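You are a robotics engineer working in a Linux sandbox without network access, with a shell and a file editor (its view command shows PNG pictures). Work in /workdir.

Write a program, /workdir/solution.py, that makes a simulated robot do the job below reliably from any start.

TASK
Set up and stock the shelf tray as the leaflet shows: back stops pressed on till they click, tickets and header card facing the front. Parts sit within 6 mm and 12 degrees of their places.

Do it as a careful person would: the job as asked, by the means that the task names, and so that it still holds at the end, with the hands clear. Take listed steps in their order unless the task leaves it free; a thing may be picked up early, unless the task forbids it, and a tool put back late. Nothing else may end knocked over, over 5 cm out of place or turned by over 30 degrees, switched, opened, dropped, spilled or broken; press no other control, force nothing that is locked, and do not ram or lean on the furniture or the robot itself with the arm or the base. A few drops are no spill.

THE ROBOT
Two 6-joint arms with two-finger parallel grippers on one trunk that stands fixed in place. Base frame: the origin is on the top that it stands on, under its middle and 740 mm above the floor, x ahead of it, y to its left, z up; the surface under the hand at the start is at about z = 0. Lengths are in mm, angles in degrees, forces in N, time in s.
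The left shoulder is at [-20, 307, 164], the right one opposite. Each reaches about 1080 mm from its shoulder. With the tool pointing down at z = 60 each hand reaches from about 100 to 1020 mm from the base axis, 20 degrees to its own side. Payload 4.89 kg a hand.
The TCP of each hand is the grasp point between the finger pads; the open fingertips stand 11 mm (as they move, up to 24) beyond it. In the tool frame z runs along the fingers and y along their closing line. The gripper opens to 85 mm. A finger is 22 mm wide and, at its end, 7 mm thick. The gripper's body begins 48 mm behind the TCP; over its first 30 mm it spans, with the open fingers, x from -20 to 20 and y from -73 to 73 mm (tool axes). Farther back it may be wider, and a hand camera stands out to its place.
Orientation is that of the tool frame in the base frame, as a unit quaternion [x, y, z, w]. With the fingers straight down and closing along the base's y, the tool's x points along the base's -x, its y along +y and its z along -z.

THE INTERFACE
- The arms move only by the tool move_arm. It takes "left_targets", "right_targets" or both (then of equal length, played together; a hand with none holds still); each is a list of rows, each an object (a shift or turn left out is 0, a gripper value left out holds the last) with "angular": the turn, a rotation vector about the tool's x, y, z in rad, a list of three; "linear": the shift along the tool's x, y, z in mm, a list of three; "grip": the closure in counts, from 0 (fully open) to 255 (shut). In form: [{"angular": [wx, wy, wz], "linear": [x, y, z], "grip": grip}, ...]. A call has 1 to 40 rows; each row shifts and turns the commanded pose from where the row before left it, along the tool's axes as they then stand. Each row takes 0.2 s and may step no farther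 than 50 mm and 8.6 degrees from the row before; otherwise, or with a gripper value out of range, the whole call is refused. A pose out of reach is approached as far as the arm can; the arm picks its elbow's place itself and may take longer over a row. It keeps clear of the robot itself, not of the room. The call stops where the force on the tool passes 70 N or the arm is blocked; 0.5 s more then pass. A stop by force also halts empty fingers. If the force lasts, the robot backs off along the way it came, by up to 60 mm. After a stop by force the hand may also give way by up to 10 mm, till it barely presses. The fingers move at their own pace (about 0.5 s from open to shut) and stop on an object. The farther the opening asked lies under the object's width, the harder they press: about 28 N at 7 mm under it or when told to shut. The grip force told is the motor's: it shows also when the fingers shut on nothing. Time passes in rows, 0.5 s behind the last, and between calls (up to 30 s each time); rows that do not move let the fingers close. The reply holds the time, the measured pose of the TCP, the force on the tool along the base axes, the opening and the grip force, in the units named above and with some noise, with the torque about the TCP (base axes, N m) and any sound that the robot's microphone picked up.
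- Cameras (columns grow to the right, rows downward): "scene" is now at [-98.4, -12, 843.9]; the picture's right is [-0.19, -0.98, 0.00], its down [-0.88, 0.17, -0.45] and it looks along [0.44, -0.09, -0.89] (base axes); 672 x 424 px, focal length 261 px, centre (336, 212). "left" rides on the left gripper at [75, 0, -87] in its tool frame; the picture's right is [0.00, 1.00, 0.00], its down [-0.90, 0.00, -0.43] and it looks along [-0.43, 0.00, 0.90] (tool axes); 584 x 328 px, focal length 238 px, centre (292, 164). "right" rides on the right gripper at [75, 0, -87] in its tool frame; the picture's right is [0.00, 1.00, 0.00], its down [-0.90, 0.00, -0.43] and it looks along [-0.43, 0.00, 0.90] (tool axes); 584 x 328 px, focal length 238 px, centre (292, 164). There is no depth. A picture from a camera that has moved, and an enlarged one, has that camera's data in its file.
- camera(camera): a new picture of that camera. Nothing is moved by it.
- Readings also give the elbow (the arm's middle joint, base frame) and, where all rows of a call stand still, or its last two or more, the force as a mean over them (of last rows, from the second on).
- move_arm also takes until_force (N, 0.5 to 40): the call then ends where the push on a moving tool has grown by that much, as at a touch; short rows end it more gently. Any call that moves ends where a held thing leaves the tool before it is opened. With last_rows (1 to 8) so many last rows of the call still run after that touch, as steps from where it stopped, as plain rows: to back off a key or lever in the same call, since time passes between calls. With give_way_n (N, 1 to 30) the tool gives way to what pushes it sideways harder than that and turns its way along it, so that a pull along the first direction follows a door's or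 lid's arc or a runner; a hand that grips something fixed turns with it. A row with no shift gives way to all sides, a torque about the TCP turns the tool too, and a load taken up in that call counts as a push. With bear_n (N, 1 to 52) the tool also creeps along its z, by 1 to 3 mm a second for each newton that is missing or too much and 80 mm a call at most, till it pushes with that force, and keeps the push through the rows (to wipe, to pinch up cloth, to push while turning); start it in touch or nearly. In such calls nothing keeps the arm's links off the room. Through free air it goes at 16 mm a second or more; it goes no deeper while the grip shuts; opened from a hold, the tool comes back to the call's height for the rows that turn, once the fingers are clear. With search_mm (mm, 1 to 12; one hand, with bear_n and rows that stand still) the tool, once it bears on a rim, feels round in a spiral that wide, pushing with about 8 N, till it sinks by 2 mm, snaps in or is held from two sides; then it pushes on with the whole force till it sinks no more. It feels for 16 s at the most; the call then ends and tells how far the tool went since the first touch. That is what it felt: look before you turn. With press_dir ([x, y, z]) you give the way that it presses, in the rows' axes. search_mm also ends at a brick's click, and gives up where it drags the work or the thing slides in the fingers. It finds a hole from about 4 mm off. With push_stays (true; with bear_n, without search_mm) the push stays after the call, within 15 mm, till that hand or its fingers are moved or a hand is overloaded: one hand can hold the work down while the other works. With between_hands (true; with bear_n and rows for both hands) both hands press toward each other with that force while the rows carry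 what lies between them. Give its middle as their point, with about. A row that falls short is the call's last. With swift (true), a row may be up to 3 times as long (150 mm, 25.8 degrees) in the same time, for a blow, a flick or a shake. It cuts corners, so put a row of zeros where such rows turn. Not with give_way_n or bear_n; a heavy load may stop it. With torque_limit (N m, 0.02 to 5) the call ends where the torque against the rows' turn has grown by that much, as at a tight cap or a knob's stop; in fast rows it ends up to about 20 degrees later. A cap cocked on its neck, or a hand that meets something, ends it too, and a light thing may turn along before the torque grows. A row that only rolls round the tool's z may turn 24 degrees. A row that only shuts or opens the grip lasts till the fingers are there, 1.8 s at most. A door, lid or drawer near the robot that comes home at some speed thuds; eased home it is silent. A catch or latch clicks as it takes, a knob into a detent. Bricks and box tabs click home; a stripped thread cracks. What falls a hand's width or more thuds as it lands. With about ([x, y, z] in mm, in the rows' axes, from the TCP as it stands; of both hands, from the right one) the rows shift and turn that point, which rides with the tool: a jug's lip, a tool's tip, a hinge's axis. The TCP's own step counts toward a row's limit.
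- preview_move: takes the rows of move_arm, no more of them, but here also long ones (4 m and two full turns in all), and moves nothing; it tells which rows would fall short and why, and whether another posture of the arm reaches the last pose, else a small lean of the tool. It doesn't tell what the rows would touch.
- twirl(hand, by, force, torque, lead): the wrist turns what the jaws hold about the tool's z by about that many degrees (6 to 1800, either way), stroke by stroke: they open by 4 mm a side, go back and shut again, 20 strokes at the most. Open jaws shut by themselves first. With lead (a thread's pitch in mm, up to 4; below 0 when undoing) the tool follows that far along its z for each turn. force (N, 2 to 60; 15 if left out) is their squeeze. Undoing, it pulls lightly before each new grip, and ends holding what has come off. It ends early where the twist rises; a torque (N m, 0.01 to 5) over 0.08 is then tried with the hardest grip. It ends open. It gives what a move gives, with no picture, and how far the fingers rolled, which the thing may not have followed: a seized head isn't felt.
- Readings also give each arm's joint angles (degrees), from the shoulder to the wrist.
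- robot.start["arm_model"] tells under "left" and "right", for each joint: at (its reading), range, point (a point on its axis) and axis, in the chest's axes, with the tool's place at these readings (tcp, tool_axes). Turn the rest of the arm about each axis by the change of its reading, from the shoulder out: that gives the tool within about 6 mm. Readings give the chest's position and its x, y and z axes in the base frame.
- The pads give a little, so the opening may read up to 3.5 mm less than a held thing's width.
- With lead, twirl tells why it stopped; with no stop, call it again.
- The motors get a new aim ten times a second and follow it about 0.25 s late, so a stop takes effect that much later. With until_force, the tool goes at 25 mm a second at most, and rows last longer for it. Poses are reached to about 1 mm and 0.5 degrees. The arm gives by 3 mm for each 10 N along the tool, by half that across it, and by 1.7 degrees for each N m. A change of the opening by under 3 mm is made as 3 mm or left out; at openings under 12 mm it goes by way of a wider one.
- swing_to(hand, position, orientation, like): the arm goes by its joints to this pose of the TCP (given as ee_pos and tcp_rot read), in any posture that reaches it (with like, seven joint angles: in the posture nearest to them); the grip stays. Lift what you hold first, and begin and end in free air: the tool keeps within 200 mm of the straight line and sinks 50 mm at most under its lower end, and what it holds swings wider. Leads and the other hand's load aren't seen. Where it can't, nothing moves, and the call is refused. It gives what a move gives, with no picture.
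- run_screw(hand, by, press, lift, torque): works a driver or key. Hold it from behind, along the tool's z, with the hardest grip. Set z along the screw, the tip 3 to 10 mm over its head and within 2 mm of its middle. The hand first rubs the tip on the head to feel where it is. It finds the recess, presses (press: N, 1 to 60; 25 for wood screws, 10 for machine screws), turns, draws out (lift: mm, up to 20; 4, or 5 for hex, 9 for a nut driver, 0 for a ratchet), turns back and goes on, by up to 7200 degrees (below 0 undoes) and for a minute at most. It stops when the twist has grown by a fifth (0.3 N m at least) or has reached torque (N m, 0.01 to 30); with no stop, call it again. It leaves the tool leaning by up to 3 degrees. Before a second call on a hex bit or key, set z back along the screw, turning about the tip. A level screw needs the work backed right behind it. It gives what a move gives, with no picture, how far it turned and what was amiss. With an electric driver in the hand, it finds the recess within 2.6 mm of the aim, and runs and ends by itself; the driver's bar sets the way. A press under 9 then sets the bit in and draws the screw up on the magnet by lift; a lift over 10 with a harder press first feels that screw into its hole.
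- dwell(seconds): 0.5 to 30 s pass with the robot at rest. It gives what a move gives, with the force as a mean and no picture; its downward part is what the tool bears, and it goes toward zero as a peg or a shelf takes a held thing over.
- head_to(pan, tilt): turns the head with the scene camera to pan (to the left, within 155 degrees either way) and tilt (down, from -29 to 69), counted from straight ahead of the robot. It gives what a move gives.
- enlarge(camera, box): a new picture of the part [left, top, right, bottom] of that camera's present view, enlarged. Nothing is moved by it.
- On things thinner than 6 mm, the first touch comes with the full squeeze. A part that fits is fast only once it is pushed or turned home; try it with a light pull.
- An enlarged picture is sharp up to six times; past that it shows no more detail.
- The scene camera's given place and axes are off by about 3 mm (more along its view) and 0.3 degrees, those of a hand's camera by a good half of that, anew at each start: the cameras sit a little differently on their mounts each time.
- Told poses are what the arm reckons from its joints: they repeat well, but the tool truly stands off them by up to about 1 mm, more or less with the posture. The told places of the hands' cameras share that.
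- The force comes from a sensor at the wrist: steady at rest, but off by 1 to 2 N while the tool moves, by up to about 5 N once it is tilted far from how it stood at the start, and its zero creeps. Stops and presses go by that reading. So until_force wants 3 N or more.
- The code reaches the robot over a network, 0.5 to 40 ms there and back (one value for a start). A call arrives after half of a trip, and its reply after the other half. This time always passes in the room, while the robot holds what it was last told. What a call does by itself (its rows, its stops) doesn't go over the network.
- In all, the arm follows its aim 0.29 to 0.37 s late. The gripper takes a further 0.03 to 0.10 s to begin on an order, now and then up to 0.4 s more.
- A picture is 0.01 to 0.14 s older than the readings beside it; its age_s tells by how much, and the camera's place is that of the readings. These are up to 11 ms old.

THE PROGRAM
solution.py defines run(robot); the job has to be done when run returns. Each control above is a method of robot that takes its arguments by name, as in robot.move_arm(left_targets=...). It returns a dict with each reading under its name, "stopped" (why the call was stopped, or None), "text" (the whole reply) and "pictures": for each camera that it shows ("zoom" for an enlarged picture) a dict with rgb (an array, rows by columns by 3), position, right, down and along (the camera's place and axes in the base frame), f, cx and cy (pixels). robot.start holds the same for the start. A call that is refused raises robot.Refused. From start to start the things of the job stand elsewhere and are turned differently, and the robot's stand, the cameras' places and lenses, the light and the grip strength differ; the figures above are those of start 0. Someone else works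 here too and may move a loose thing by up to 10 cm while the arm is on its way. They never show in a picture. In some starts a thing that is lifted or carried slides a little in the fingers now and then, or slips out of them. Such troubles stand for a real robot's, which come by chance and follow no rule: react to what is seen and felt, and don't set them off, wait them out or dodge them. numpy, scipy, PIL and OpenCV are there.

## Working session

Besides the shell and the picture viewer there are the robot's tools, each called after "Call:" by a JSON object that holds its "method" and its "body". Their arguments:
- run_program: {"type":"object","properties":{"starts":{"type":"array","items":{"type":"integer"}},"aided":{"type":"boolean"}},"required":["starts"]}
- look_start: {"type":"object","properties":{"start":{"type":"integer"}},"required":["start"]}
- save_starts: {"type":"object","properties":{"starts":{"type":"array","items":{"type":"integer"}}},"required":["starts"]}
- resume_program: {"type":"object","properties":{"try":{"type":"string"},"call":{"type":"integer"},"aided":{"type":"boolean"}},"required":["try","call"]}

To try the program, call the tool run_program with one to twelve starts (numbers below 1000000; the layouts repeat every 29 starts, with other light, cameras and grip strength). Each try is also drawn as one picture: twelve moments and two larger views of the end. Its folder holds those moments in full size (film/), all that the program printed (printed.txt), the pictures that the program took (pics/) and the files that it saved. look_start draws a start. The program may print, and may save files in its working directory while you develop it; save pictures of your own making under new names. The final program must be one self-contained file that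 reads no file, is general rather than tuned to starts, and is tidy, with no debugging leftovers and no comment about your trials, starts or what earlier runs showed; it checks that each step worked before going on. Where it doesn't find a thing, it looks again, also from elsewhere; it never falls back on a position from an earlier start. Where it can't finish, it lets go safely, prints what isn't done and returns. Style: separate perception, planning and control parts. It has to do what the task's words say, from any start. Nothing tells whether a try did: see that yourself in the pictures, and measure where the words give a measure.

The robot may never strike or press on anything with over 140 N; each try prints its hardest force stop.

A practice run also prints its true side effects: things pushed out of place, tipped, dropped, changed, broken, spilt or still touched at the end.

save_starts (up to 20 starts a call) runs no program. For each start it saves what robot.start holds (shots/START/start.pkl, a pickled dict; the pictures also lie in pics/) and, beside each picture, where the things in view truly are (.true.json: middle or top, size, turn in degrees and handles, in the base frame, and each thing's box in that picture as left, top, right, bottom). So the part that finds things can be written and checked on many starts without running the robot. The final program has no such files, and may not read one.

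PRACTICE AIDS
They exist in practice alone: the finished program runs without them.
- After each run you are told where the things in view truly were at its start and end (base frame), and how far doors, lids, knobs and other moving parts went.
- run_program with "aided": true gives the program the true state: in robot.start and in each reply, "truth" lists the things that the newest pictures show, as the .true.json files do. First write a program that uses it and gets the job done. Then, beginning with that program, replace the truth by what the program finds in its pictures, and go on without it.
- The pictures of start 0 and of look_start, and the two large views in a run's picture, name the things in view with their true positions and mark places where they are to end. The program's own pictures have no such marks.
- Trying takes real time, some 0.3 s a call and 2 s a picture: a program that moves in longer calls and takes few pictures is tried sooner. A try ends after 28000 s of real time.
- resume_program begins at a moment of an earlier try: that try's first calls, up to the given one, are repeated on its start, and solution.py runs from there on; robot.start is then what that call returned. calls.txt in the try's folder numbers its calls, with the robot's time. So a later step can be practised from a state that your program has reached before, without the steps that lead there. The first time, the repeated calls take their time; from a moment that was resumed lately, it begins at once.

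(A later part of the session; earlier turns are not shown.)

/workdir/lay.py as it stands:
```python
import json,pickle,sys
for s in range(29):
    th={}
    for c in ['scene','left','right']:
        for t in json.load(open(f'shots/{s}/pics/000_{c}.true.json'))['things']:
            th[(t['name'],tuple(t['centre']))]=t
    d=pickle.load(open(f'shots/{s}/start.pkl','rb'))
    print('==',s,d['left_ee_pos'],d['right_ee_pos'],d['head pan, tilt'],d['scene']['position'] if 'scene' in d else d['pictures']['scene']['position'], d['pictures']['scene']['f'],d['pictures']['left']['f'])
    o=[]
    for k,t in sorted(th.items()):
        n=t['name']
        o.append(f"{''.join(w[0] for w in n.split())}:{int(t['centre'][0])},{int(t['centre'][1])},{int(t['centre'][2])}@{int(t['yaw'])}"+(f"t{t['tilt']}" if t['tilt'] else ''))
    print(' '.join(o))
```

```bash
cd /workdir/dev; cat src/e_fit.py src/e_stock.py; cat lib.py; cat build.sh hook_log.py
```

```text
class EdgeScan:
    """Looks across the visible edges of a shape in one view for edges in the picture."""

    def __init__(self, view, shape, pose, reach, others, member=None):
        line, spin = shape.outline, pose[:3, :3].T
        points = apply(pose, line.points)
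        sight = unit(view.eye - points)
        facing = [(n @ spin * sight).sum(1) > 0.02 for n in (line.one, line.other)]
        pixels, _ = view.project(points)
        keep = np.nonzero((facing[0] | facing[1]) & view.covers(pixels))[0]
        solid = Boxes.joined([shape.boxes.grown(-0.25).at(pose), view.blockers, others])
        keep = keep[~(solid.hide(points[keep], view.eye) | view.arms.hide(points[keep], view.eye))]
        self.view, self.count = view, len(keep)
        self.local, self.points = line.points[keep], points[keep]
        if not self.count:
            return
        self.pixels, self.scale = view.project(self.points)
        along = unit(view.project(self.points + line.tangents[keep] @ spin)[0] - self.pixels)
        outward = view.project(self.points + (line.one + line.other)[keep] @ spin)[0] - self.pixels
        across = along[:, ::-1] * (1, -1)
        self.across = across * np.where((across * outward).sum(1) < 0, -1, 1)[:, None]
        self.step = 0.5 * np.median(self.scale)
        half = int(np.ceil(reach / self.step)) + 4
        self.offsets = np.arange(-half, half + 1) * self.step
        spots = self.pixels[:, None] + self.across[:, None] * (self.offsets / self.scale[:, None])[..., None]
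        tones = sum(sample(view.tones, spots + k * along[:, None]) for k in (-1.5, 0, 1.5)) / 3
        slope = np.linalg.norm(np.gradient(tones, axis=1), axis=2) * 2
        before, after = np.roll(slope, 1, 1), np.roll(slope, -1, 1)
        self.strength = slope ** 2 / (slope ** 2 + 0.035 ** 2) * ((slope >= before) & (slope > after))
        self.strength[:, [0, -1]] = 0
        self.peaks = self.offsets + self.step * np.clip(
            0.5 * (before - after) / (before - 2 * slope + after - 1e-9), -0.5, 0.5)
        if member is not None:
            fits = sample(member, spots)
            inner, outer = np.roll(fits, 4, 1), np.roll(fits, -4, 1)
            crease = (facing[0] & facing[1])[keep, None]
            self.strength *= inner * np.where(crease, 0.6 * outer, 1 - 0.6 * outer)

    def motion(self, points):
        """How far across the edges (mm) the scan's points have gone if they now lie there."""
        return ((self.view.project(points)[0] - self.pixels) * self.across).sum(1) * self.scale

    def response(self, blur):
        """Nearness to an edge of the picture, at each offset."""
        spread = max(blur, 2 * self.step) / self.step
        taps = np.arange(-int(2 * spread) - 1, int(2 * spread) + 2)
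        shape = np.exp(-0.5 * (taps / spread) ** 2)
        return np.max([w * np.roll(self.strength, k, 1) for k, w in zip(taps, shape)], 0)

    def nearest(self, expected, width):
        """Offset and weight of the likeliest edge near the expected offsets."""
        width = max(width, 2 * self.step)
        weights = self.strength * np.exp(-0.5 * ((self.peaks - expected[:, None]) / width) ** 2)
        rows, best = np.arange(self.count), weights.argmax(1)
        return self.peaks[rows, best], weights[rows, best]


@dataclass
class Fit:
    pose: np.ndarray
    support: float = 0.0        # share of the visible outline that lies on an edge
    count: int = 0
    doubt: np.ndarray = None    # rough error along each free direction
    scans: list = ()


def fit_outline(views, shape, pose, freedoms, reach, others=None, colour=None, pivot=None):
    """Moves a shape till its edges lie on the pictures' edges.

    freedoms are steps (see nudge) in the pivot's frame; the search covers plus and minus
    each of them, and reach is the farthest that this moves an edge.
    """
    others = Boxes.spanning() if others is None else others
    pivot = frame(position=pose[:3, 3]) if pivot is None else pivot
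    freedoms = np.array(freedoms, float)
    amounts = np.zeros(len(freedoms))

    def moved(amounts):
        return pivot @ nudge(amounts @ freedoms) @ inverse(pivot) @ pose

    def scan(reach):
        scans = [EdgeScan(v, shape, moved(amounts), reach, others, colour and v.member(colour)) for v in views]
        scans = [s for s in scans if s.count]
        return scans, [np.column_stack([s.motion(apply(moved(amounts + 0.01 * e), s.local)) / 0.01
                                        for e in np.eye(len(freedoms))]) for s in scans]

    scans, slopes = scan(reach)
    if sum(s.count for s in scans) < 8:
        return Fit(pose, doubt=np.full(len(freedoms), 99.0))
    levers = np.percentile(np.abs(np.concatenate(slopes)), 90, axis=0)
    pace = max(0.45, reach / 11, 2 * min(s.step for s in scans))
    most = {3: 12, 4: 4}.get(len(freedoms), 1)
    grid = np.array(list(itertools.product(
        *[np.linspace(-1, 1, 2 * int(np.clip(np.ceil(lever / pace), 1, most)) + 1) for lever in levers])))
    pace = max(pace, levers.max() / most / 2)
    scores = np.zeros(len(grid))
    for s, slope in zip(scans, slopes):
        rows = np.arange(0, s.count, 1 + s.count // 500)
        columns = np.rint(grid @ slope[rows].T / s.step).astype(int) + len(s.offsets) // 2
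        scores += s.response(0.6 * pace)[rows, np.clip(columns, 0, len(s.offsets) - 1)].mean(1) * s.count
    amounts = grid[np.argmax(scores * (1 - 0.01 * (grid ** 2).sum(1)))]

    scans, slopes = scan(2.5 * pace)
    if sum(s.count for s in scans) < 8:
        return Fit(pose, doubt=np.full(len(freedoms), 99.0))
    slope, more = np.concatenate(slopes), np.zeros(len(freedoms))
    noise = np.concatenate([np.maximum(s.scale, 0.3) for s in scans])
    for width in np.geomspace(pace, 0.3, 6):
        found, weights = np.concatenate([s.nearest(k @ more, width) for s, k in zip(scans, slopes)], 1)
        weighted = slope * (weights / noise ** 2 / 6)[:, None]
        normal = weighted.T @ slope + np.eye(len(freedoms))
        more = np.linalg.solve(normal, weighted.T @ found - amounts)
    doubt = np.sqrt(np.diag(np.linalg.inv(normal))) * np.abs(freedoms).max(1)
    return Fit(moved(amounts + more), weights.mean(), len(weights), doubt, scans)


def on_table(shift_by, turn_by):
    """The freedoms of a thing that rests on the table."""
    return [(shift_by, 0, 0, 0, 0, 0), (0, shift_by, 0, 0, 0, 0), (0, 0, 0, 0, 0, turn_by)]


def calibrate(views, plate, others):
    """The error of a hand camera's mount and the plate's pose, from views with the hand turned."""
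    values = np.zeros(9)
    spreads = np.array([5, 5, 2, 1.8, 1.8, 1.8, 0.15, 0.15, 0.15])

    def plate_at(values):
        return plate @ shift(*values[:2]) @ turn(Z, values[2])

    for reach in (7.0, 2.0, 1.2):
        marks = []
        for view in views:
            view.pose = view.told @ nudge(values[3:])
            fit = fit_outline([view], PLATE.shape, plate_at(values), on_table(reach, reach / 5), 1.3 * reach, others)
            if fit.support > 0.3:
                scan = EdgeScan(view, PLATE.shape, fit.pose, 2.0, others)
                offsets, weights = scan.nearest(np.zeros(scan.count), 0.5)
                marks.append((scan, offsets, np.sqrt(weights / 12) / np.maximum(scan.scale, 0.4)))
        if len(marks) < 3:
            return None

        def misses(values):
            for scan, _, _ in marks:
                scan.view.pose = scan.view.told @ nudge(values[3:])
            return np.concatenate([(scan.motion(apply(plate_at(values), scan.local)) - offsets) * weights
                                   for scan, offsets, weights in marks] + [0.3 * values / spreads])

        values = least_squares(misses, values, loss="soft_l1", f_scale=0.2, x_scale=spreads, max_nfev=20).x
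    return values[3:], plate_at(values)


ON_THE_TABLE = ([(LEAFLET, "grey", 1), (STOCK_BOX, "yellow", 2), (PLATE, "grey", 1), (HOLDERS[0], "wood", 1)]
                + [(CARTON, colour, 1) for colour in COLOURS] + [(kind, "wood", 1) for kind in HOLDERS[1:]]
                + [(STOP, "orange", 3)])


def loaded_skin(thing, riders):
    """The skin of a thing together with what sits in it, given as (kind, colours, pose on the thing)."""
    return Skin.joined([skin_of(kind, colours).at(pose) for kind, colours, pose in riders]
                       + [skin_of(thing.kind, (thing.colour,))])


def refine(views, world, thing, reach):
    """Fits a thing that rests on the table or in a slot to the edges in the views."""
    degrees = min(12, np.degrees(2 * reach / thing.kind.shape.size[:2].max()))
    return fit_outline(views, thing.kind.shape, thing.pose, on_table(reach, degrees), 1.6 * reach,
                       world.obstacles(thing), None if thing.kind is PLATE else (thing.colour,))


def best_views(views, thing, count):
    """The views that show the most of a thing, and the most sharply."""
    points = apply(thing.pose, thing.kind.shape.outline.points[::9])
    return sorted(views, key=lambda view: -view.lens.trust * (
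        view.shows(points) / np.maximum(view.project(points)[1], 1)).sum())[:count]


def orient_plate(views, world, plate):
    """The plate's outline is the same either way round, but only one way do its dark slots fit."""
    def brightness(view, fit):
        rims = apply(fit.pose, [apply(slot.floor, (x, y, slot.rim)) for slot in PLATE.slots if slot.kind is FENCE
                                for x in range(-100, 101, 5) for y in (-4, 4)])
        return sample(view.tones, view.project(rims)[0][None]).mean()

    views = best_views(views, plate, 3)
    ways = [[refine([view], world, Thing(PLATE, plate.colour, plate.pose @ turn(Z, degrees)), 6) for view in views]
            for degrees in (0, 180)]
    fits = max(ways, key=lambda fits: sum(fit.support - brightness(view, fit) for view, fit in zip(views, fits)))
    return max(fits, key=lambda fit: fit.support).pose


def take_stock(views, world):
    """Adds to the world what the views show and it lacks."""
    sights = [Sight(view, world) for view in views]

    def add(thing):
        world.things.append(thing)
        for sight in sights:
            sight.account_for(thing)

    for kind, colour, count in ON_THE_TABLE:
        while sum(thing.colour == colour for thing in world.all_of(kind)) < count:
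            thing = Thing(kind, colour, frame())
            load = [(slot.kind, slot.kind.colours, slot.seat(slot.kind)) for slot in kind.slots if kind in HOLDERS]
            find = search(sights, loaded_skin(thing, load), kind, world.table)
            if not find.sure:
                break
            thing.pose = find.pose
            if kind is PLATE:
                thing.pose = orient_plate(views, world, thing)
            parts = []
            for slot in kind.slots if kind in HOLDERS else ():
                pose = thing.pose @ slot.seat(slot.kind)
                paint = max(slot.kind.colours, key=lambda c: Find.at(sights, skin_of(slot.kind, (c,)), pose).share)
                parts.append(Thing(slot.kind, paint, pose, thing, slot))
            for new in [thing] + parts:
                add(new)
import glob,os
_D=os.path.dirname(os.path.abspath(__file__))
exec(compile(''.join(open(f).read() for f in sorted(glob.glob(_D+'/src/*.py'))),'solution','exec'))
import pickle,json,time,sys
def start(s): return pickle.load(open(f'{_D}/../shots/{s}/start.pkl','rb'))
def truth(s):
    return json.load(open(f'{_D}/../shots/{s}/pics/000_scene.true.json'))['things']
def tool_of(r,h): return frame(Rotation.from_quat(r[h+'_tcp_rot']).as_matrix(),r[h+'_ee_pos'])
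def joints_of(r,h): return np.delete(r[h+'_joint angles'],2)
from PIL import Image
def load_run(name):
    """log entries with pictures attached lazily"""
    d=f'{_D}/../runs/{name}'; R=pickle.load(open(d+'/log.pkl','rb'))
    files=sorted(f for f in glob.glob(d+'/pics/*.png') if not os.path.basename(f).startswith('000_'))
    P=[e for e in R['log'] if 'pic' in e]
    if len(files)==len(P):
        for e,f in zip(P,files): e['file']=f
    else:
        for e,f in zip(P,files): e['file']=f
        print('picture count differs',len(files),len(P))
    R['pics']=P
    return R
def pic(e):
    p=dict(e['pic']); p['rgb']=np.array(Image.open(e['file']).convert('RGB')); return p
def robot_of(st):
    P=[Posture(h,joints_of(st,h)) for h in SIDES]
    return Boxes.joined([MAST_FOOT]+[gripper(round(st[h+'_finger_gap'])).at(tool_of(st,h)) for h in SIDES]), Balls.joined([MAST]+[p.links for p in P])
NAMES={'back stop':(STOP,'orange'),'lane divider':(DIVIDER,'grey'),'front fence':(FENCE,'grey'),'mini liner carton':(CARTON,'purple'),'cotton swab carton':(CARTON,'green'),'fabric plaster carton':(CARTON,'red'),'header card':(HEADER,'teal'),**{c+' price ticket':(TICKET,c) for c in COLOURS},
 'shelf tray plate':(PLATE,'grey'),'shelf tray leaflet':(LEAFLET,'grey'),'ticket card box':(STOCK_BOX,'yellow'),'card holder':(HOLDERS[0],'wood'),'divider holder':(HOLDERS[1],'wood'),'fence holder':(HOLDERS[2],'wood'),'ticket holder':(HOLDERS[3],'wood')}
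def true_pose(t):
    T=shift(*t['centre'])@turn(Z,t['yaw'])@turn(X,t['tilt'])
    if NAMES[t['name']][0] in (PLATE,LEAFLET,STOCK_BOX)+HOLDERS: T[2,3]=0
    return T
def merged(lists):
    th=[]
    for t in (t for l in lists for t in l):
        if t['name'] in NAMES and not any(u['name']==t['name'] and np.linalg.norm(np.array(u['centre'])-t['centre'])<20 for u in th): th.append(t)
    return th
def compare(world,th,quiet=False):
    out=[];worst=0
    for t in th:
        k,c=NAMES[t['name']];T=true_pose(t)
        m=min((x for x in world.things if x.kind is k and x.colour==c),key=lambda x:np.linalg.norm(x.pose[:3,3]-T[:3,3]),default=None)
        if m is None: out.append(f'MISS {c} {k.name}');continue
        d=np.linalg.norm(m.pose[:3,3]-T[:3,3]); a=min(difference(m.pose@turn(Z,f),T)[1] for f in ((0,) if k in (PLATE,LEAFLET) else (0,180)))
        if d>5 or a>5 or not quiet: out.append(f"{'BAD ' if d>8 or a>8 else ''}{m.name.replace(' ','_')}:{d:.0f}/{a:.0f}")
    return ' '.join(out)
def draw(view,things,scale=1):
    im=cv2.resize(view.rgb,None,fx=scale,fy=scale,interpolation=cv2.INTER_CUBIC).copy()
    for t in things:
        for body in t.kind.shape.bodies:
            for a,b,_,_ in convex_edges(body):
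                p,s=view.project(apply(t.pose,[a,b]))
                if s.min()>0.02 and np.abs(p).max()<5000: cv2.line(im,tuple((p[0]*scale*4-2).astype(int)),tuple((p[1]*scale*4-2).astype(int)),(0,255,255),1,cv2.LINE_AA,2)
    return im
def views_of(R,entries,errors=False):
    L={c:Lens(0.25 if c=='scene' else 1.0,R['errors'][c] if errors else np.zeros(6)) for c in ('scene','left','right')}
    for e in R['pics']:
        if e['pic']['f']<345 and ('survey' in e['tag'] or 'calib' in e['tag']): View(pic(e),L[e['side']],*robot_of(e['state'])).balance()
    return [View(pic(e),L[e['side']],*robot_of(e['state'])) for e in entries]
PAL=dict(table=(90,60,40),wood=(230,170,60),grey=(220,220,220),orange=(255,110,0),red=(255,0,40),purple=(160,60,255),green=(0,220,0),teal=(0,200,220),yellow=(255,255,0))
def classes(v): return sum(v.member([c])[...,None]*np.array(PAL[c]) for c in PAINTS).astype(np.uint8)
#!/bin/bash
cd /workdir/dev; cat src/*.py "$@" > ../solution.py; python3 -m py_compile ../solution.py && wc -l ../solution.py


# ---------------------------------------------------------------- dev logging
import pickle, sys, traceback
LOG = []
class Spy:
    def __init__(s, robot):
        s._r, s.start, s.Refused, s.n, s.truth, s.state = robot, robot.start, robot.Refused, 0, robot.start.get('truth'), dict(robot.start)
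    def __getattr__(s, name):
        def call(**kw):
            r = getattr(s._r, name)(**kw); s.n += 1
            f = sys._getframe(1); tag = []
            while f and len(tag) < 7:
                if f.f_code.co_name not in ('play', 'fill', 'run', 'call', '<module>', '<listcomp>', '<lambda>', 'w'): tag.append(f.f_code.co_name)
                if f.f_code.co_name == 'run': break
                f = f.f_back
            tag = '<'.join(tag)
            if 'truth' in r: s.truth = r['truth']
            if 'left_ee_pos' in r: s.state = {k: v for k, v in r.items() if k not in ('pictures', 'truth')}
            e = dict(n=s.n, name=name, tag=tag, state=s.state, truth=r.get('truth'), kw={k: v for k, v in kw.items() if not k.endswith('targets')}, side=next((k[:-8] for k in kw if k.endswith('targets')), kw.get('camera')))
            if r.get('pictures'): e['pic'] = {k: v for k, v in list(r['pictures'].values())[0].items() if k != 'rgb'}
            LOG.append(e)
            if name == 'move_arm':
                h = e['side']; extra = [l for l in r['text'].split('\n') if not l.startswith(('t:', 'left', 'right', 'chest', 'head'))]
                print(f"#{s.n} t{r['t']:.0f} {h[0]} {tag} {r[h+'_ee_pos']} F{r[h+'_force']} T{r[h+'_torque']} g{r[h+'_finger_gap']}", r['stopped'] or '', ' | '.join(extra)[:200])
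            return r
        return call
_fit = fit_outline
def fit_outline(views, shape, pose, *a, **k):
    f = _fit(views, shape, pose, *a, **k); c = sys._getframe(1).f_code.co_name
    if c in ('measure', 'put', 'measure_plate', 'measure_load'):
        print('  fit', c, 'at', f.pose[:3, 3].round(1), round(heading(f.pose), 2), 'moved', (inverse(pose) @ f.pose)[:3, 3].round(2), np.degrees(rotation_vector(inverse(pose) @ f.pose)).round(2), 'sup %.2f' % f.support, f.count, f.doubt.round(2))
    return f
def run(robot):
    job = Job(Spy(robot))
    try: job.run()
    except Exception: traceback.print_exc(file=sys.stdout)
    finally: pickle.dump(dict(log=LOG, errors=job.cameras.errors, start={k: v for k, v in robot.start.items() if k != 'pictures'}), open('log.pkl', 'wb'))
```

```bash
cd /workdir/dev; cat old/f_plan.py old/g_control.py
```

```text
# =====================================================================================
# PLANNING
# =====================================================================================

TABLE = Boxes.spanning((-2000, 2000, -2000, 2000, -100, 0))
TRAVEL_MARGIN = 18.0        # between the hand with its load and the room, on the way
GRASP_MARGIN = 1.2          # between the fingers and the neighbours of what they take


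@dataclass(eq=False)
class Grasp:
    tool: np.ndarray        # in the part's frame
    width: float
    opening: float          # of the fingers on their way to the part
    cost: float
    final: bool             # fit for putting the part into the tray

    @property
    def release(self):
        return max(self.width + 6, 14)


def pinches(spot, closing, approach, width, cost, final):
    """The grasps whose fingertips end at the spot, coming along the approach."""
    for axis, (play, more) in itertools.product((closing, -closing), ((13, 0), (7, 5))):
        tool = frame(np.column_stack([np.cross(axis, approach), axis, approach]), spot)
        yield Grasp(tool @ shift(z=-fingertip(width)), width, max(width + play, 13), cost + more, final)


# Closing axis, depth of the fingertips, offsets across, leans, cost, fit for the tray.
GRASP_STYLES = {
    STOP.name: [(Y, 28, (0,), (0, 15), 0, True), (Y, 28, (0,), (30, 45), 2, False),
                (X, 28, (0,), (0, 20, 40), 3, False)],
    DIVIDER.name: [(Y, 22, (22,), (0, 15, 30), 0, True), (Y, 22, (36,), (0, 15, 30), 3, True)],
    FENCE.name: [(Y, 18, (0,), (0, 15, 30), 0, True), (Y, 18, (LANE,), (0, 15), 4, True)],
    CARTON.name: [(Y, 13.5, (0,), (0,), 0, True), (Y, 24, (0, 14), (0, 20, 40), 1, False),
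                  (X, 24, (0, 8), (0, 20, 40), 2, False)],
    TICKET.name: [(X, 16, (0,), (0, 10, 20, 30), 0, True)],
    HEADER.name: [(Y, 28, (0,), (0, 15, 30), 0, True)],
}


def both_signs(values):
    return sorted({sign * value for value in values for sign in (-1, 1)})


def upright_grasps(kind):
    for closing, depth, offsets, leans, cost, final in GRASP_STYLES[kind.name]:
        width = 8.0 if kind is STOP and closing is Y else kind.shape.size @ closing
        for offset, lean in itertools.product(both_signs(offsets), both_signs(leans)):
            approach = apply(turn(closing, lean), -Z)
            height = kind.height / 2 - depth + 8 + 5.5 * abs(np.sin(np.radians(lean)))
            spot = offset * np.cross(closing, Z) + height * Z + 8 * approach
            yield from pinches(spot, closing, approach, width,
                               cost + abs(lean) / 8 + (abs(offset) - offsets[0]) / 5, final)


def lying_grasps(part, leans):
    """Grasps on a lying part; at a lean above zero the hand is over the part's top end."""
    up = part.pose[2, :3]
    closing = X if abs(up[0]) < 0.5 else Y
    along = unit(Z - up * up[2])
    top = apply(part.pose, part.kind.shape.corners)[:, 2].max()
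    for order, lean in enumerate(np.radians(leans)):
        height = max(2.2 + 11 * abs(np.sin(lean)), top - 20)
        spot = (-8 if part.kind is STOP else 0) * Z + up * (height - part.pose[2, 3])
        yield from pinches(spot, closing, -np.cos(lean) * up - np.sin(lean) * along,
                           part.kind.shape.size @ closing, order / 2, False)


@dataclass
class Spot:
    """Somewhere to set a part down."""
    pose: np.ndarray
    place: int = None
    holder: Holder = None


@dataclass
class Shaft:
    """A clear way straight down to a pose of the tool, and the rests that leave it clear."""
    tool: np.ndarray
    rests: list
    cost: float


@dataclass
class Carry:
    side: str
    part: Part
    grasp: Grasp
    spot: Spot
    pick: Shaft
    put: Shaft
    cost: float


def slack(posture, hand, obstacles, margin):
    """By how much an arm keeps clear of the room and of itself; below zero it doesn't."""
    if posture is None:
        return -99.0
    links, hand = posture.links, hand.at(posture.tool)
    root = links[posture.ROOT]
    return min(hand.clearance(obstacles, margin + 30) - margin, links[posture.MOVING].clearance(obstacles) - 8,
               root.clearance(links[posture.WRIST]) - 30, root.clearance(hand) - 15,
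               links[posture.FOREARM].clearance(hand) - 15, MAST.clearance(hand) - 18, MAST.clearance(links) - 12)


def slack_between(posture, hand, neighbour):
    """The same for the other arm, whose hand is taken as empty."""
    hand, far_hand = hand.at(posture.tool), OPEN_HAND.at(neighbour.tool)
    return min(neighbour.links.clearance(posture.links), neighbour.links.clearance(hand),
               posture.links.clearance(far_hand), hand.clearance(far_hand, 60)) - 25


class Planner:
    """Chooses hands, grasps and ways. An arm that doesn't work waits upright in a rest posture."""

    def __init__(self, world):
        self.world = world
        self.random = np.random.default_rng(0)
        self.rests = {side: self.rest_postures(side) for side in SIDES}

    def obstacles(self, without=None):
        return Boxes.joined([TABLE, self.world.obstacles(without)])

    def rest_postures(self, side):
        obstacles, rests = self.obstacles(), [Posture(side, (0, 0, 30, 30, 90, 0))]
        for pans in (range(-15, -166, -15), range(15, 166, 15)):
            postures = (Posture(side, (pan, 0, 30, 30, 90, 0)) for pan in pans)
            clear = list(itertools.takewhile(lambda p: slack(p, OPEN_HAND, obstacles, 30) > 10, postures))
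            rests += clear[::-3]
        return rests

    def rests_beside(self, postures, hand):
        """The other arm's rests that leave room for these postures."""
        return [rest for rest in self.rests[other(postures[0].side)]
                if all(slack_between(posture, hand, rest) >= 0 for posture in postures)]

    def free(self, side, tool, hand):
        """The posture for a pose in the open, or None."""
        posture = Posture.reaching(side, tool)
        clear = slack(posture, hand, self.obstacles(), TRAVEL_MARGIN) >= 0 and self.rests_beside([posture], hand)
        return posture if clear else None

    def shaft(self, side, tool, gap, width, obstacles):
        postures = [Posture.reaching(side, shift(z=up) @ tool) for up in (0, 100, 20, 45, 70)]
        if None in postures:
            return None
        least = 99.0
        for posture, opening in [(posture, gap) for posture in postures] + [(postures[0], width)]:
            least = min(least, slack(posture, gripper(opening), obstacles, GRASP_MARGIN))
            if least < 0:
                return None
        rests = self.rests_beside(postures[:2], gripper(gap))
        reach = np.linalg.norm(tool[:2, 3] - base_of(side)[:2])
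        cost = (6 / (1 + least) + max(0, reach - 750) / 80 + (postures[0].joints[5] / 170) ** 4
                + 2 * (1 - len(rests) / len(self.rests[other(side)])))
        return Shaft(tool, rests, cost) if rests else None

    def picks(self, part, grasps):
        """The grasps that a hand can come down to, cheapest first, as (side, grasp, shaft)."""
        obstacles = self.obstacles(part)
        for grasp, side in itertools.product(sorted(grasps, key=lambda grasp: grasp.cost), SIDES):
            shaft = self.shaft(side, part.pose @ grasp.tool, grasp.opening, grasp.width, obstacles)
            if shaft:
                yield side, grasp, shaft

    def best_carry(self, part, picks, spots):
        obstacles, best = self.obstacles(part), None
        for side, grasp, pick in picks:
            if best and grasp.cost > best.cost - 1:
                break
            for spot in spots:
                put = self.shaft(side, spot.pose @ grasp.tool, grasp.release, grasp.width, obstacles)
                if put:
                    cost = grasp.cost + pick.cost + put.cost + difference(part.pose, spot.pose)[1] / 180
                    if not best or cost < best.cost:
                        best = Carry(side, part, grasp, spot, pick, put, cost)
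        return best

    def free_points(self, part):
        """Open points on the table, the roomiest near the part first."""
        points = np.array([(x, y, 10.0) for x in range(120, 600, 30) for y in range(-450, 451, 30)])
        room = np.minimum(self.world.obstacles(part).distance(points), 110)
        away = np.min([np.linalg.norm((points - base_of(side))[:, :2], axis=1) for side in SIDES], 0)
        worth = room - 0.15 * np.linalg.norm(points - part.pose[:3, 3], axis=1) + 0.6 * np.minimum(away, 380)
        chosen = []
        for i in np.argsort(-worth):
            if room[i] > 52 and away[i] > 180 and all(np.linalg.norm(points[i, :2] - p) > 80 for p in chosen):
                chosen.append(points[i, :2])
        return chosen[:10]

    def way_stations(self, part, flat):
        """Groups of like spots where the part can wait to be taken anew."""
        kind = part.kind
        if flat or kind in (STOP, CARTON):
            rest = frame(part.pose[:3, :3], (0, 0, part.pose[2, 3])) if flat else shift(z=kind.height / 2)
            return [[Spot(shift(*point) @ turn(Z, degrees + flip) @ rest) for flip in ((0,) if flat else (0, 180))]
                    for point in self.free_points(part) for degrees in range(0, 360 if flat else 180, 60)]
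        taken = [other.holder for other in self.world.parts]
        return [[Spot(holder.seat(kind) @ turn(Z, flip), holder=holder)] for holder in self.world.holders
                if holder not in taken and holder.takes(kind) for flip in (0, 180)]

    def plan(self, part, index, stops=2):
        """The next carry towards a place on the plate, by at most so many way stations."""
        if part.upright:
            seat = self.world.plate @ part.kind.seat(index)
            spots = [Spot(seat @ turn(Z, flip), index) for flip in ((0,) if part.kind.has_front else (0, 180))]
            carry = self.best_carry(part, self.picks(part, (g for g in upright_grasps(part.kind) if g.final)), spots)
            return carry or (stops and self.detour(part, index, upright_grasps(part.kind), False, 0)) or None
        carry = stops and self.detour(part, index, lying_grasps(part, (50, 60, 40, 70, 30)), False, 0)
        if not carry and stops > 1:
            carry = self.detour(part, index, lying_grasps(part, (0, 20, -20, 40, -40)), True, 1)
        return carry or None

    def detour(self, part, index, grasps, flat, stops):
        """The best carry to a way station from which the part can go on."""
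        picks = list(itertools.islice(self.picks(part, grasps), 12))
        options, pose, holder = [], part.pose, part.holder
        for spots in self.way_stations(part, flat) if picks else ():
            first = self.best_carry(part, picks, spots)
            if first:
                part.pose, part.holder = first.spot.pose, first.spot.holder
                second = self.plan(part, index, stops)
                part.pose, part.holder = pose, holder
                if second:
                    first.cost += second.cost
                    options.append(first)
            if len(options) >= 3:
                break
        return min(options, key=lambda carry: carry.cost, default=None)

    def route(self, start, goal, hand, neighbour, without=None):
        """Legs of tool poses from one posture to another, or None."""
        obstacles = self.obstacles(without)

        def room(posture):
            own = slack(posture, hand, obstacles, TRAVEL_MARGIN)
            return own if posture is None else min(own, slack_between(posture, hand, neighbour))

        def swing(a, b):
            count = int(np.ceil(np.abs(a.joints - b.joints) @ (1, 1, 0.7, 0.4, 0.4, 0.25) / 2)) + 1
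            return [Posture(a.side, joints) for joints in np.linspace(a.joints, b.joints, count + 1)]

        def clear(postures):
            return all(room(postures[i]) >= 0 for i in self.random.permutation(len(postures)))

        def rises(end):
            """Straight ways up from an end that come out into the open."""
            way, least = [end], min(room(end), -TRAVEL_MARGIN) - 3
            while room(way[-1]) >= least and (len(way) == 1 or way[-1].tool[2, 3] < 520):
                if room(way[-1]) >= 0:
                    yield list(way)
                way.append(Posture.reaching(end.side, shift(z=20) @ way[-1].tool))

        def legs(*ways):
            return [[posture.tool for posture in way] for way in ways if len(way) > 1]

        ups, downs = list(rises(start)), list(rises(goal))
        if not ups or not downs:
            return None
        pairs = [[min(ways, key=lambda way: abs(way[-1].tool[2, 3] - height)) for ways in (ups, downs)]
                 for height in range(40, 541, 25)]
        for up, down in pairs:
            across = swing(up[-1], down[-1])
            if clear(across):
                return legs(up, across, down[::-1])
        for _ in range(400):
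            up, down = pairs[self.random.integers(len(pairs))]
            joints = up[-1].joints + (down[-1].joints - up[-1].joints) * self.random.uniform(-0.1, 1.1, 6)
            joints[:3] += self.random.normal(0, 18, 3)
            joints[3:5] = joints[1] + joints[2], 90
            via = Posture.reaching(start.side, Posture(start.side, joints).tool)
            if room(via) >= 0 and clear(swing(up[-1], via)) and clear(swing(via, down[-1])):
                return legs(up, swing(up[-1], via), swing(via, down[-1]), down[::-1])
        return None


# =====================================================================================
# CONTROL
# =====================================================================================

class Setback(Exception):
    """A step didn't work; the job looks again and goes on from what it finds."""


def paced(poses, step, angle=7.0):
    """Row by row along a way, starting and ending softly."""
    lengths = [max(d / step, a / angle, 1e-6) for d, a in map(difference, poses, poses[1:])]
    marks = np.concatenate([[0], np.cumsum(lengths)])
    for count in itertools.count(1):
        speeds = np.minimum(1, np.minimum(np.arange(count) + 1, count - np.arange(count)) / 3)
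        if speeds.sum() >= marks[-1]:
            break
    spots = np.interp(np.cumsum(speeds) / speeds.sum() * marks[-1], marks, np.arange(len(poses)))
    starts = np.minimum(spots.astype(int), len(poses) - 2)
    return [between(poses[i], poses[i + 1], spot - i) for i, spot in zip(starts, spots)]


class Arm:
    """One arm and its gripper. Rows are steps from the commanded pose, so that is kept track of."""

    def __init__(self, robot, side, readings):
        self.robot, self.side, self.readings = robot, side, readings
        self.aim = self.tool

    def reading(self, name):
        return self.readings[f"{self.side}_{name}"]

    @property
    def tool(self):
        return frame(Rotation.from_quat(self.reading("tcp_rot")).as_matrix(), self.reading("ee_pos"))

    @property
    def posture(self):
        return Posture(self.side, np.delete(self.reading("joint angles"), 2))

    @property
    def gap(self):
        return self.reading("finger_gap")

    @property
    def load(self):
        """Force and torque on the tool."""
        return np.array([self.reading("force"), self.reading("torque")], float)

    def play(self, poses, gap=None, **options):
        """One row for each pose, with the fingers set in the last ones; tells why it was stopped."""
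        steps = [inverse(a) @ b for a, b in zip([self.aim] + poses, poses)]
        rows = [{"linear": step[:3, 3].tolist(), "angular": rotation_vector(step).tolist()} for step in steps]
        if gap is not None:
            rows[-3:][0]["grip"] = int(np.clip(round(3 * (OPEN - gap)), 0, 255))
        for first in range(0, len(rows), 40):
            self.readings.update(self.robot.move_arm(**{f"{self.side}_targets": rows[first:first + 40]}, **options))
            if self.readings["stopped"]:
                self.aim = self.tool
                return self.readings["stopped"]
        self.aim = poses[-1]
        return None

    def settle(self):
        """In free air the tool stands on its aim, so what lies between them is partly a wrong belief."""
        distance, degrees = difference(self.aim, self.tool)
        aim = between(self.aim, self.tool, 0.15 if degrees < 1.2 else 1.0)
        aim[:3, 3] = between(self.aim, self.tool, 1 - 0.5 / max(distance, 1.0))[:3, 3]
        self.aim = aim

    def follow(self, legs, gap=None, step=40.0):
        """Goes along the legs of a route, through free air."""
        poses = [self.aim]
        for leg in legs:
            poses += paced([poses[-1]] + leg[1:], step)
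        if not legs and gap is None:
            return
        stopped = self.play(poses[1:] or poses, gap)
        missed = difference(self.tool, poses[-1])[0] > 15
        self.settle()
        if stopped or missed:
            raise Setback(f"the {self.side} arm didn't get through: {stopped or 'it fell short'}")

    def go(self, tool, step=25.0):
        self.follow([[self.aim, tool]], step=step)

    def rise(self, by, step=20.0):
        self.go(shift(z=by) @ self.aim, step)

    def descend(self, tool, force, step=5.0):
        """Goes over a pose, then straight down to it; tells whether it met something on the way."""
        drop = self.aim[2, 3] - tool[2, 3]
        poses = paced([self.aim, shift(z=drop) @ tool], 10.0, 4.0)
        poses += [shift(z=up) @ tool for up in np.linspace(drop, 0, int(np.ceil(abs(drop) / step)) + 1)[1:]]
        met = self.play(poses, until_force=force) is not None
        level = shift(z=self.tool[2, 3] - tool[2, 3]) @ tool
        if met and max(difference(level, self.tool)) < 2.5:
            self.aim = level
        return met

    def set_gap(self, gap):
        self.play([self.aim], gap)


class Cameras:
    """Takes pictures, and knows for each what the robot itself hides."""

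    def __init__(self, robot, arms):
        self.robot, self.arms = robot, arms
        self.whole = dict(robot.start["pictures"])
        self.errors = {name: np.zeros(6) for name in self.whole}

    def view_of(self, name, picture):
        view = View(picture, self.errors[name])
        view.blockers = Boxes.joined([MAST_FOOT] + [gripper(round(arm.gap)).at(arm.tool) for arm in self.arms.values()])
        view.arms = Balls.joined([MAST] + [arm.posture.links for arm in self.arms.values()])
        return view

    def take(self, name, around=None):
        """A picture, enlarged round the given points if these lie close together."""
        whole = self.whole[name]
        size = np.array(whole["rgb"].shape[1::-1])
        if around is not None:
            pose = self.arms[name].tool @ CAMERA_MOUNT if name in SIDES else camera_pose(whole)
            local = apply(inverse(pose), around)
            pixels = np.clip(local[:, :2] / np.maximum(local[:, 2:], 1) * whole["f"] + size / 2, 0, size)
            span = size * np.clip((np.ptp(pixels, axis=0) / size).max(), 0.2, 1)
            if span[0] < 0.85 * size[0]:
                corner = np.clip((pixels.min(0) + pixels.max(0) - span) / 2, 0, size - span)
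                box = [int(value) for value in (*corner, *(corner + span))]
                return self.view_of(name, self.robot.enlarge(camera=name, box=box)["pictures"]["zoom"])
        self.whole[name] = self.robot.camera(camera=name)["pictures"][name]
        return self.view_of(name, self.whole[name])
```

```bash
cd /workdir/dev; cat old/h_job.py; cat s1.py; cat old/feas.py; cat p.sh; cat v1.py; python3 ../lay.py | head -70
```

```text
# =====================================================================================
# THE JOB
# =====================================================================================

class Job:
    def __init__(self, robot):
        self.robot, self.readings = robot, dict(robot.start)
        self.arms = {side: Arm(robot, side, self.readings) for side in SIDES}
        self.cameras = Cameras(robot, self.arms)
        self.world = World()
        self.planner = None
        self.held = None        # (side, part, its pose in the tool's frame)
        self.plate_seen = {}

    def load(self, side):
        """The hand's boxes with what it holds, and that part."""
        hand = gripper(round(self.arms[side].gap))
        if self.held and self.held[0] == side:
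            return Boxes.joined([hand, self.held[1].kind.shape.boxes.at(self.held[2])]), self.held[1]
        return hand, None

    def travel(self, side, tool, rests=None, gap=None):
        arm, idle = self.arms[side], self.arms[other(side)]
        goal, (hand, part) = Posture.reaching(side, tool), self.load(side)
        rests = self.planner.rests_beside([goal], hand) if rests is None else rests
        for rest in sorted(rests, key=lambda rest: abs(rest.joints[0] - idle.posture.joints[0])):
            there = np.abs(rest.joints - idle.posture.joints).max() < 3
            aside = [] if there else self.planner.route(idle.posture, rest, self.load(idle.side)[0], arm.posture, part)
            legs = None if aside is None else self.planner.route(arm.posture, goal, hand, rest, part)
            if legs is not None:
                idle.follow(aside)
                arm.follow(legs, gap)
                return
        raise Setback(f"no way for the {side} arm")

    def calibrate(self, side):
        arm, views = self.arms[side], []
        arm.set_gap(OPEN)
        centre = self.world.plate[:3, 3]
        for offset in sorted(itertools.product(range(-120, 121, 40), repeat=2), key=np.linalg.norm):
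            tools = [shift(*(centre + (*offset, height))) @ turn(Z, degrees) @ DOWN
                     for height, degrees in ((230, 0), (130, 90), (230, 180), (130, 270))]
            for extra in (0, 30, 60):
                postures = [self.planner.free(side, tool @ turn(Z, extra), OPEN_HAND) for tool in tools]
                if None not in postures:
                    break
            else:
                continue
            for posture in sorted(postures, key=lambda posture: posture.joints[5]):
                self.travel(side, posture.tool)
                views.append(self.cameras.take(side))
            break
        others = Boxes.joined([part.boxes for part in self.world.parts])
        self.cameras.errors[side], self.world.plate = calibrate(views, self.world.plate, others)
        self.plate_seen[side] = self.world.plate

    def measure(self, part, views, reach):
        half = part.kind.shape.size.max() / 2
        return fit_outline(views, part.kind.shape, part.pose, on_table(reach, min(12, np.degrees(reach / half))),
                           1.6 * reach, self.world.obstacles(part))

    def pick(self, carry):
        arm, part, grasp = self.arms[carry.side], carry.part, carry.grasp
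        self.travel(carry.side, shift(z=90) @ carry.pick.tool, carry.pick.rests, grasp.opening)
        self.find_part(carry)
        if arm.descend(part.pose @ grasp.tool, 6):
            raise Setback(f"the fingers met something beside the {part.name}")
        arm.set_gap(grasp.width - 12)
        if not -3.8 < arm.gap - grasp.width < 2:
            raise Setback(f"the fingers didn't get hold of the {part.name}")
        self.held = (carry.side, part, inverse(arm.tool) @ part.pose)
        part.holder = None
        arm.rise(30, 8)
        self.cameras.take(carry.side)

    def put(self, carry):
        arm, part, spot = self.arms[carry.side], carry.part, carry.spot
        hand, _ = self.load(carry.side)
        obstacles = self.planner.obstacles(part)
        up = next(up for up in range(20, 200, 5) if hand.at(shift(z=up) @ carry.put.tool).clearance(obstacles) > 18.5)
        self.travel(carry.side, shift(z=up) @ carry.put.tool, carry.put.rests)
        goal = self.find_spot(carry)
        tool = goal @ inverse(self.held[2])
        rim = part.kind.rim if spot.place is not None else 12 if spot.holder else 0
        if not arm.descend(shift(z=rim + 6) @ tool, 6):
            arm.settle()
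            arm.descend(shift(z=-4) @ tool, 5, 1.5)
        print("   short of the seat by", round(arm.tool[2, 3] - tool[2, 3], 1))
        if part.kind is STOP and spot.place is not None:
            arm.descend(shift(z=-14) @ tool, 36, 1.0)
            arm.play([shift(z=arm.tool[2, 3] - tool[2, 3]) @ tool])
        arm.set_gap(carry.grasp.release)
        self.held = None
        part.pose, part.place, part.holder = goal, spot.place, spot.holder
        arm.rise(80, 15)
        self.cameras.take(carry.side)

    def fill(self, kind, index):
        for _ in range(6):
            parts = [part for part in self.world.parts if part.kind is kind and part.place is None
                     and (kind not in (CARTON, TICKET) or part.colour == COLOURS[index])]
            carries = [carry for carry in (self.planner.plan(part, index) for part in parts) if carry]
            if not carries:
                return
            carry = min(carries, key=lambda carry: carry.cost)
            try:
                self.pick(carry)
                self.put(carry)
            except Setback as setback:
                self.recover(carry, setback)
            if self.world.placed(kind, index):
                return

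    def run(self):
        self.survey()
        for side in SIDES:
            self.calibrate(side)
        for kind in STEPS:
            for index in range(len(kind.places)):
                self.fill(kind, index)


def run(robot):
    Job(robot).run()
from lib import *
import lib
from show import sheet
_s=lib.search
def srch(sights,skin,kind,*a,**k):
    t=time.time();f=_s(sights,skin,kind,*a,**k); log.append(f'{kind.name[:7]} {f.share:.2f}/{f.looks:.1f}'); return f
lib.search=srch
_r=lib.refine
def rf(*a):
    f=_r(*a); log.append(f'({f.support:.2f})'); return f
lib.refine=rf
for s in eval(sys.argv[1]):
    R=load_run(f'014_start{s}');E=[e for e in R['pics'] if 'survey' in e['tag']]
    if len(sys.argv)>2: E=E[eval(sys.argv[2])]
    t0=time.time();V=views_of(R,E);w=World();log=[]
    w.table=table_spans(V);take_stock(V,w)
    print(s,w.table.round().tolist(),[(t.pose[:2,3].round().tolist(),round(heading(t.pose))) for t in w.all_of(LEAFLET)],f'{time.time()-t0:.0f}s',compare(w,merged(e['truth'] for e in R['pics'] if 'survey' in e['tag']),True));print('    ',' '.join(log),flush=True)
sheet([draw(v,w.things) for v in V[:1]+V[7:12]],'/tmp/s.png',3)
from lib import *
NAMES={'back stop':(STOP,'orange'),'lane divider':(DIVIDER,'white'),'front fence':(FENCE,'grey'),'mini liner carton':(CARTON,'purple'),'cotton swab carton':(CARTON,'green'),'fabric plaster carton':(CARTON,'red'),'header card':(HEADER,'teal'),**{c+' price ticket':(TICKET,c) for c in COLOURS}}
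def wall(s):
    v=View(start(s)['pictures']['scene'],np.zeros(6))
    xs,ys=np.meshgrid(np.arange(-300,1100,5.),np.arange(-1100,1100,5.))
    px,_=v.project(np.stack([xs,ys,0*xs],-1));t=sample(v.tones,px);c=np.stack([t[...,0]-t[...,1],t[...,2]-t[...,1]],-1)
    core=(xs>100)&(xs<500)&(abs(ys)<400)&v.covers(px)&(c[...,0]>.08)&(c[...,1]<-.08)
    m=(np.abs(c-np.median(c[core],0)).max(-1)<.06)&v.covers(px)
    m=ndimage.binary_opening(m,iterations=2)&(xs>-40)&(xs<700)
    return ys[m].max()+40
WALL={s:wall(s) for s in range(29)}
def true_pose(t):
    T=shift(*t['centre'])@turn(Z,t['yaw'])
    return T@turn(X,t['tilt'])
def world_of(things):
    w=World()
    for t in things:
        T=true_pose(t)
        if t['name']=='shelf tray plate': w.plate=T@shift(z=-18)
        elif t['name']=='shelf tray leaflet':
            w.fixtures.append(Boxes.spanning((-210,210,-3,3,-164,164)).at(T@turn(X,-36)))
        elif t['name'] in NAMES:
            k,c=NAMES[t['name']];p=Part(k,c,T);w.parts.append(p)
            if k not in (STOP,CARTON):
                p.holder=Holder(k,shift(*T[:2,3])@turn(Z,t['yaw']));w.holders.append(p.holder);p.pose=p.holder.seat(k)
    return w
if __name__=='__main__':
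  for s in eval(sys.argv[1]):
    w=world_of(truth(s));w.fixtures.append(Boxes.spanning((-1000,1000,WALL[s],2000,0,2000),(860,2000,-2000,2000,0,2000)));P=Planner(w);out=[];t0=time.time()
    for kind in STEPS:
        for i in range(len(kind.places)):
            c=[p for p in w.parts if p.kind is kind and p.place is None and (kind not in (CARTON,TICKET) or p.colour==COLOURS[i])]
            if not c: out.append('-');continue
            p=c[0];txt=''
            for n in range(3):
                cy=P.plan(p,i)
                if cy is None: txt+=f'FAIL({p.name} {i})';p.pose=w.plate@kind.seat(i);p.place=i;p.holder=None;break
                a=Posture.reaching(cy.side,shift(z=40)@p.pose@cy.grasp.tool);b=Posture.reaching(cy.side,shift(z=40)@cy.put.tool)
                hand=Boxes.joined([gripper(cy.grasp.width),kind.shape.boxes.at(inverse(cy.grasp.tool))])
                r=next((r for r in (P.route(a,b,hand,q,p) for q in cy.put.rests if q in cy.pick.rests) if r),None)
                txt+=f"{cy.side[0]}{cy.cost:.0f}"+('!' if r is None else '+' if len(r)>3 else '')
                p.pose,p.place,p.holder=cy.spot.pose,cy.spot.place,cy.spot.holder
                if p.place is not None: break
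            out.append(txt)
    print(s,' '.join(out),f'{time.time()-t0:.0f}s',flush=True)
#!/bin/bash
sed -E "s/stopped in row ([0-9]+) \((left|right) hand\): the force on the tool changed by as much as was asked; the commanded pose now lies on the row's line, as far along as the tool got/TOUCH\1/g; s/(TOUCH[0-9]+) TOUCH[0-9]+/\1/; s/ \| *$//" $1/printed.txt
from lib import *
from show import sheet
R=load_run(sys.argv[1]); tag=sys.argv[2]
P=[e for e in R['pics'] if tag in e['tag']]
P=P[eval(sys.argv[3])] if len(sys.argv)>3 else P
print([(e['n'],e['side'],round(e['pic']['f'])) for e in P])
sheet([pic(e)['rgb'] for e in P],'/tmp/s.png',int(sys.argv[4]) if len(sys.argv)>4 else 3,1,[f"{e['n']} {e['tag']}" for e in P])Traceback (most recent call last):
  File "/workdir/dev/../lay.py", line 5, in <module>
    for t in json.load(open(f'shots/{s}/pics/000_{c}.true.json'))['things']:
                       ~~~~^^^^^^^^^^^^^^^^^^^^^^^^^^^^^^^^^^^^^
FileNotFoundError: [Errno 2] No such file or directory: 'shots/0/pics/000_scene.true.json'
```

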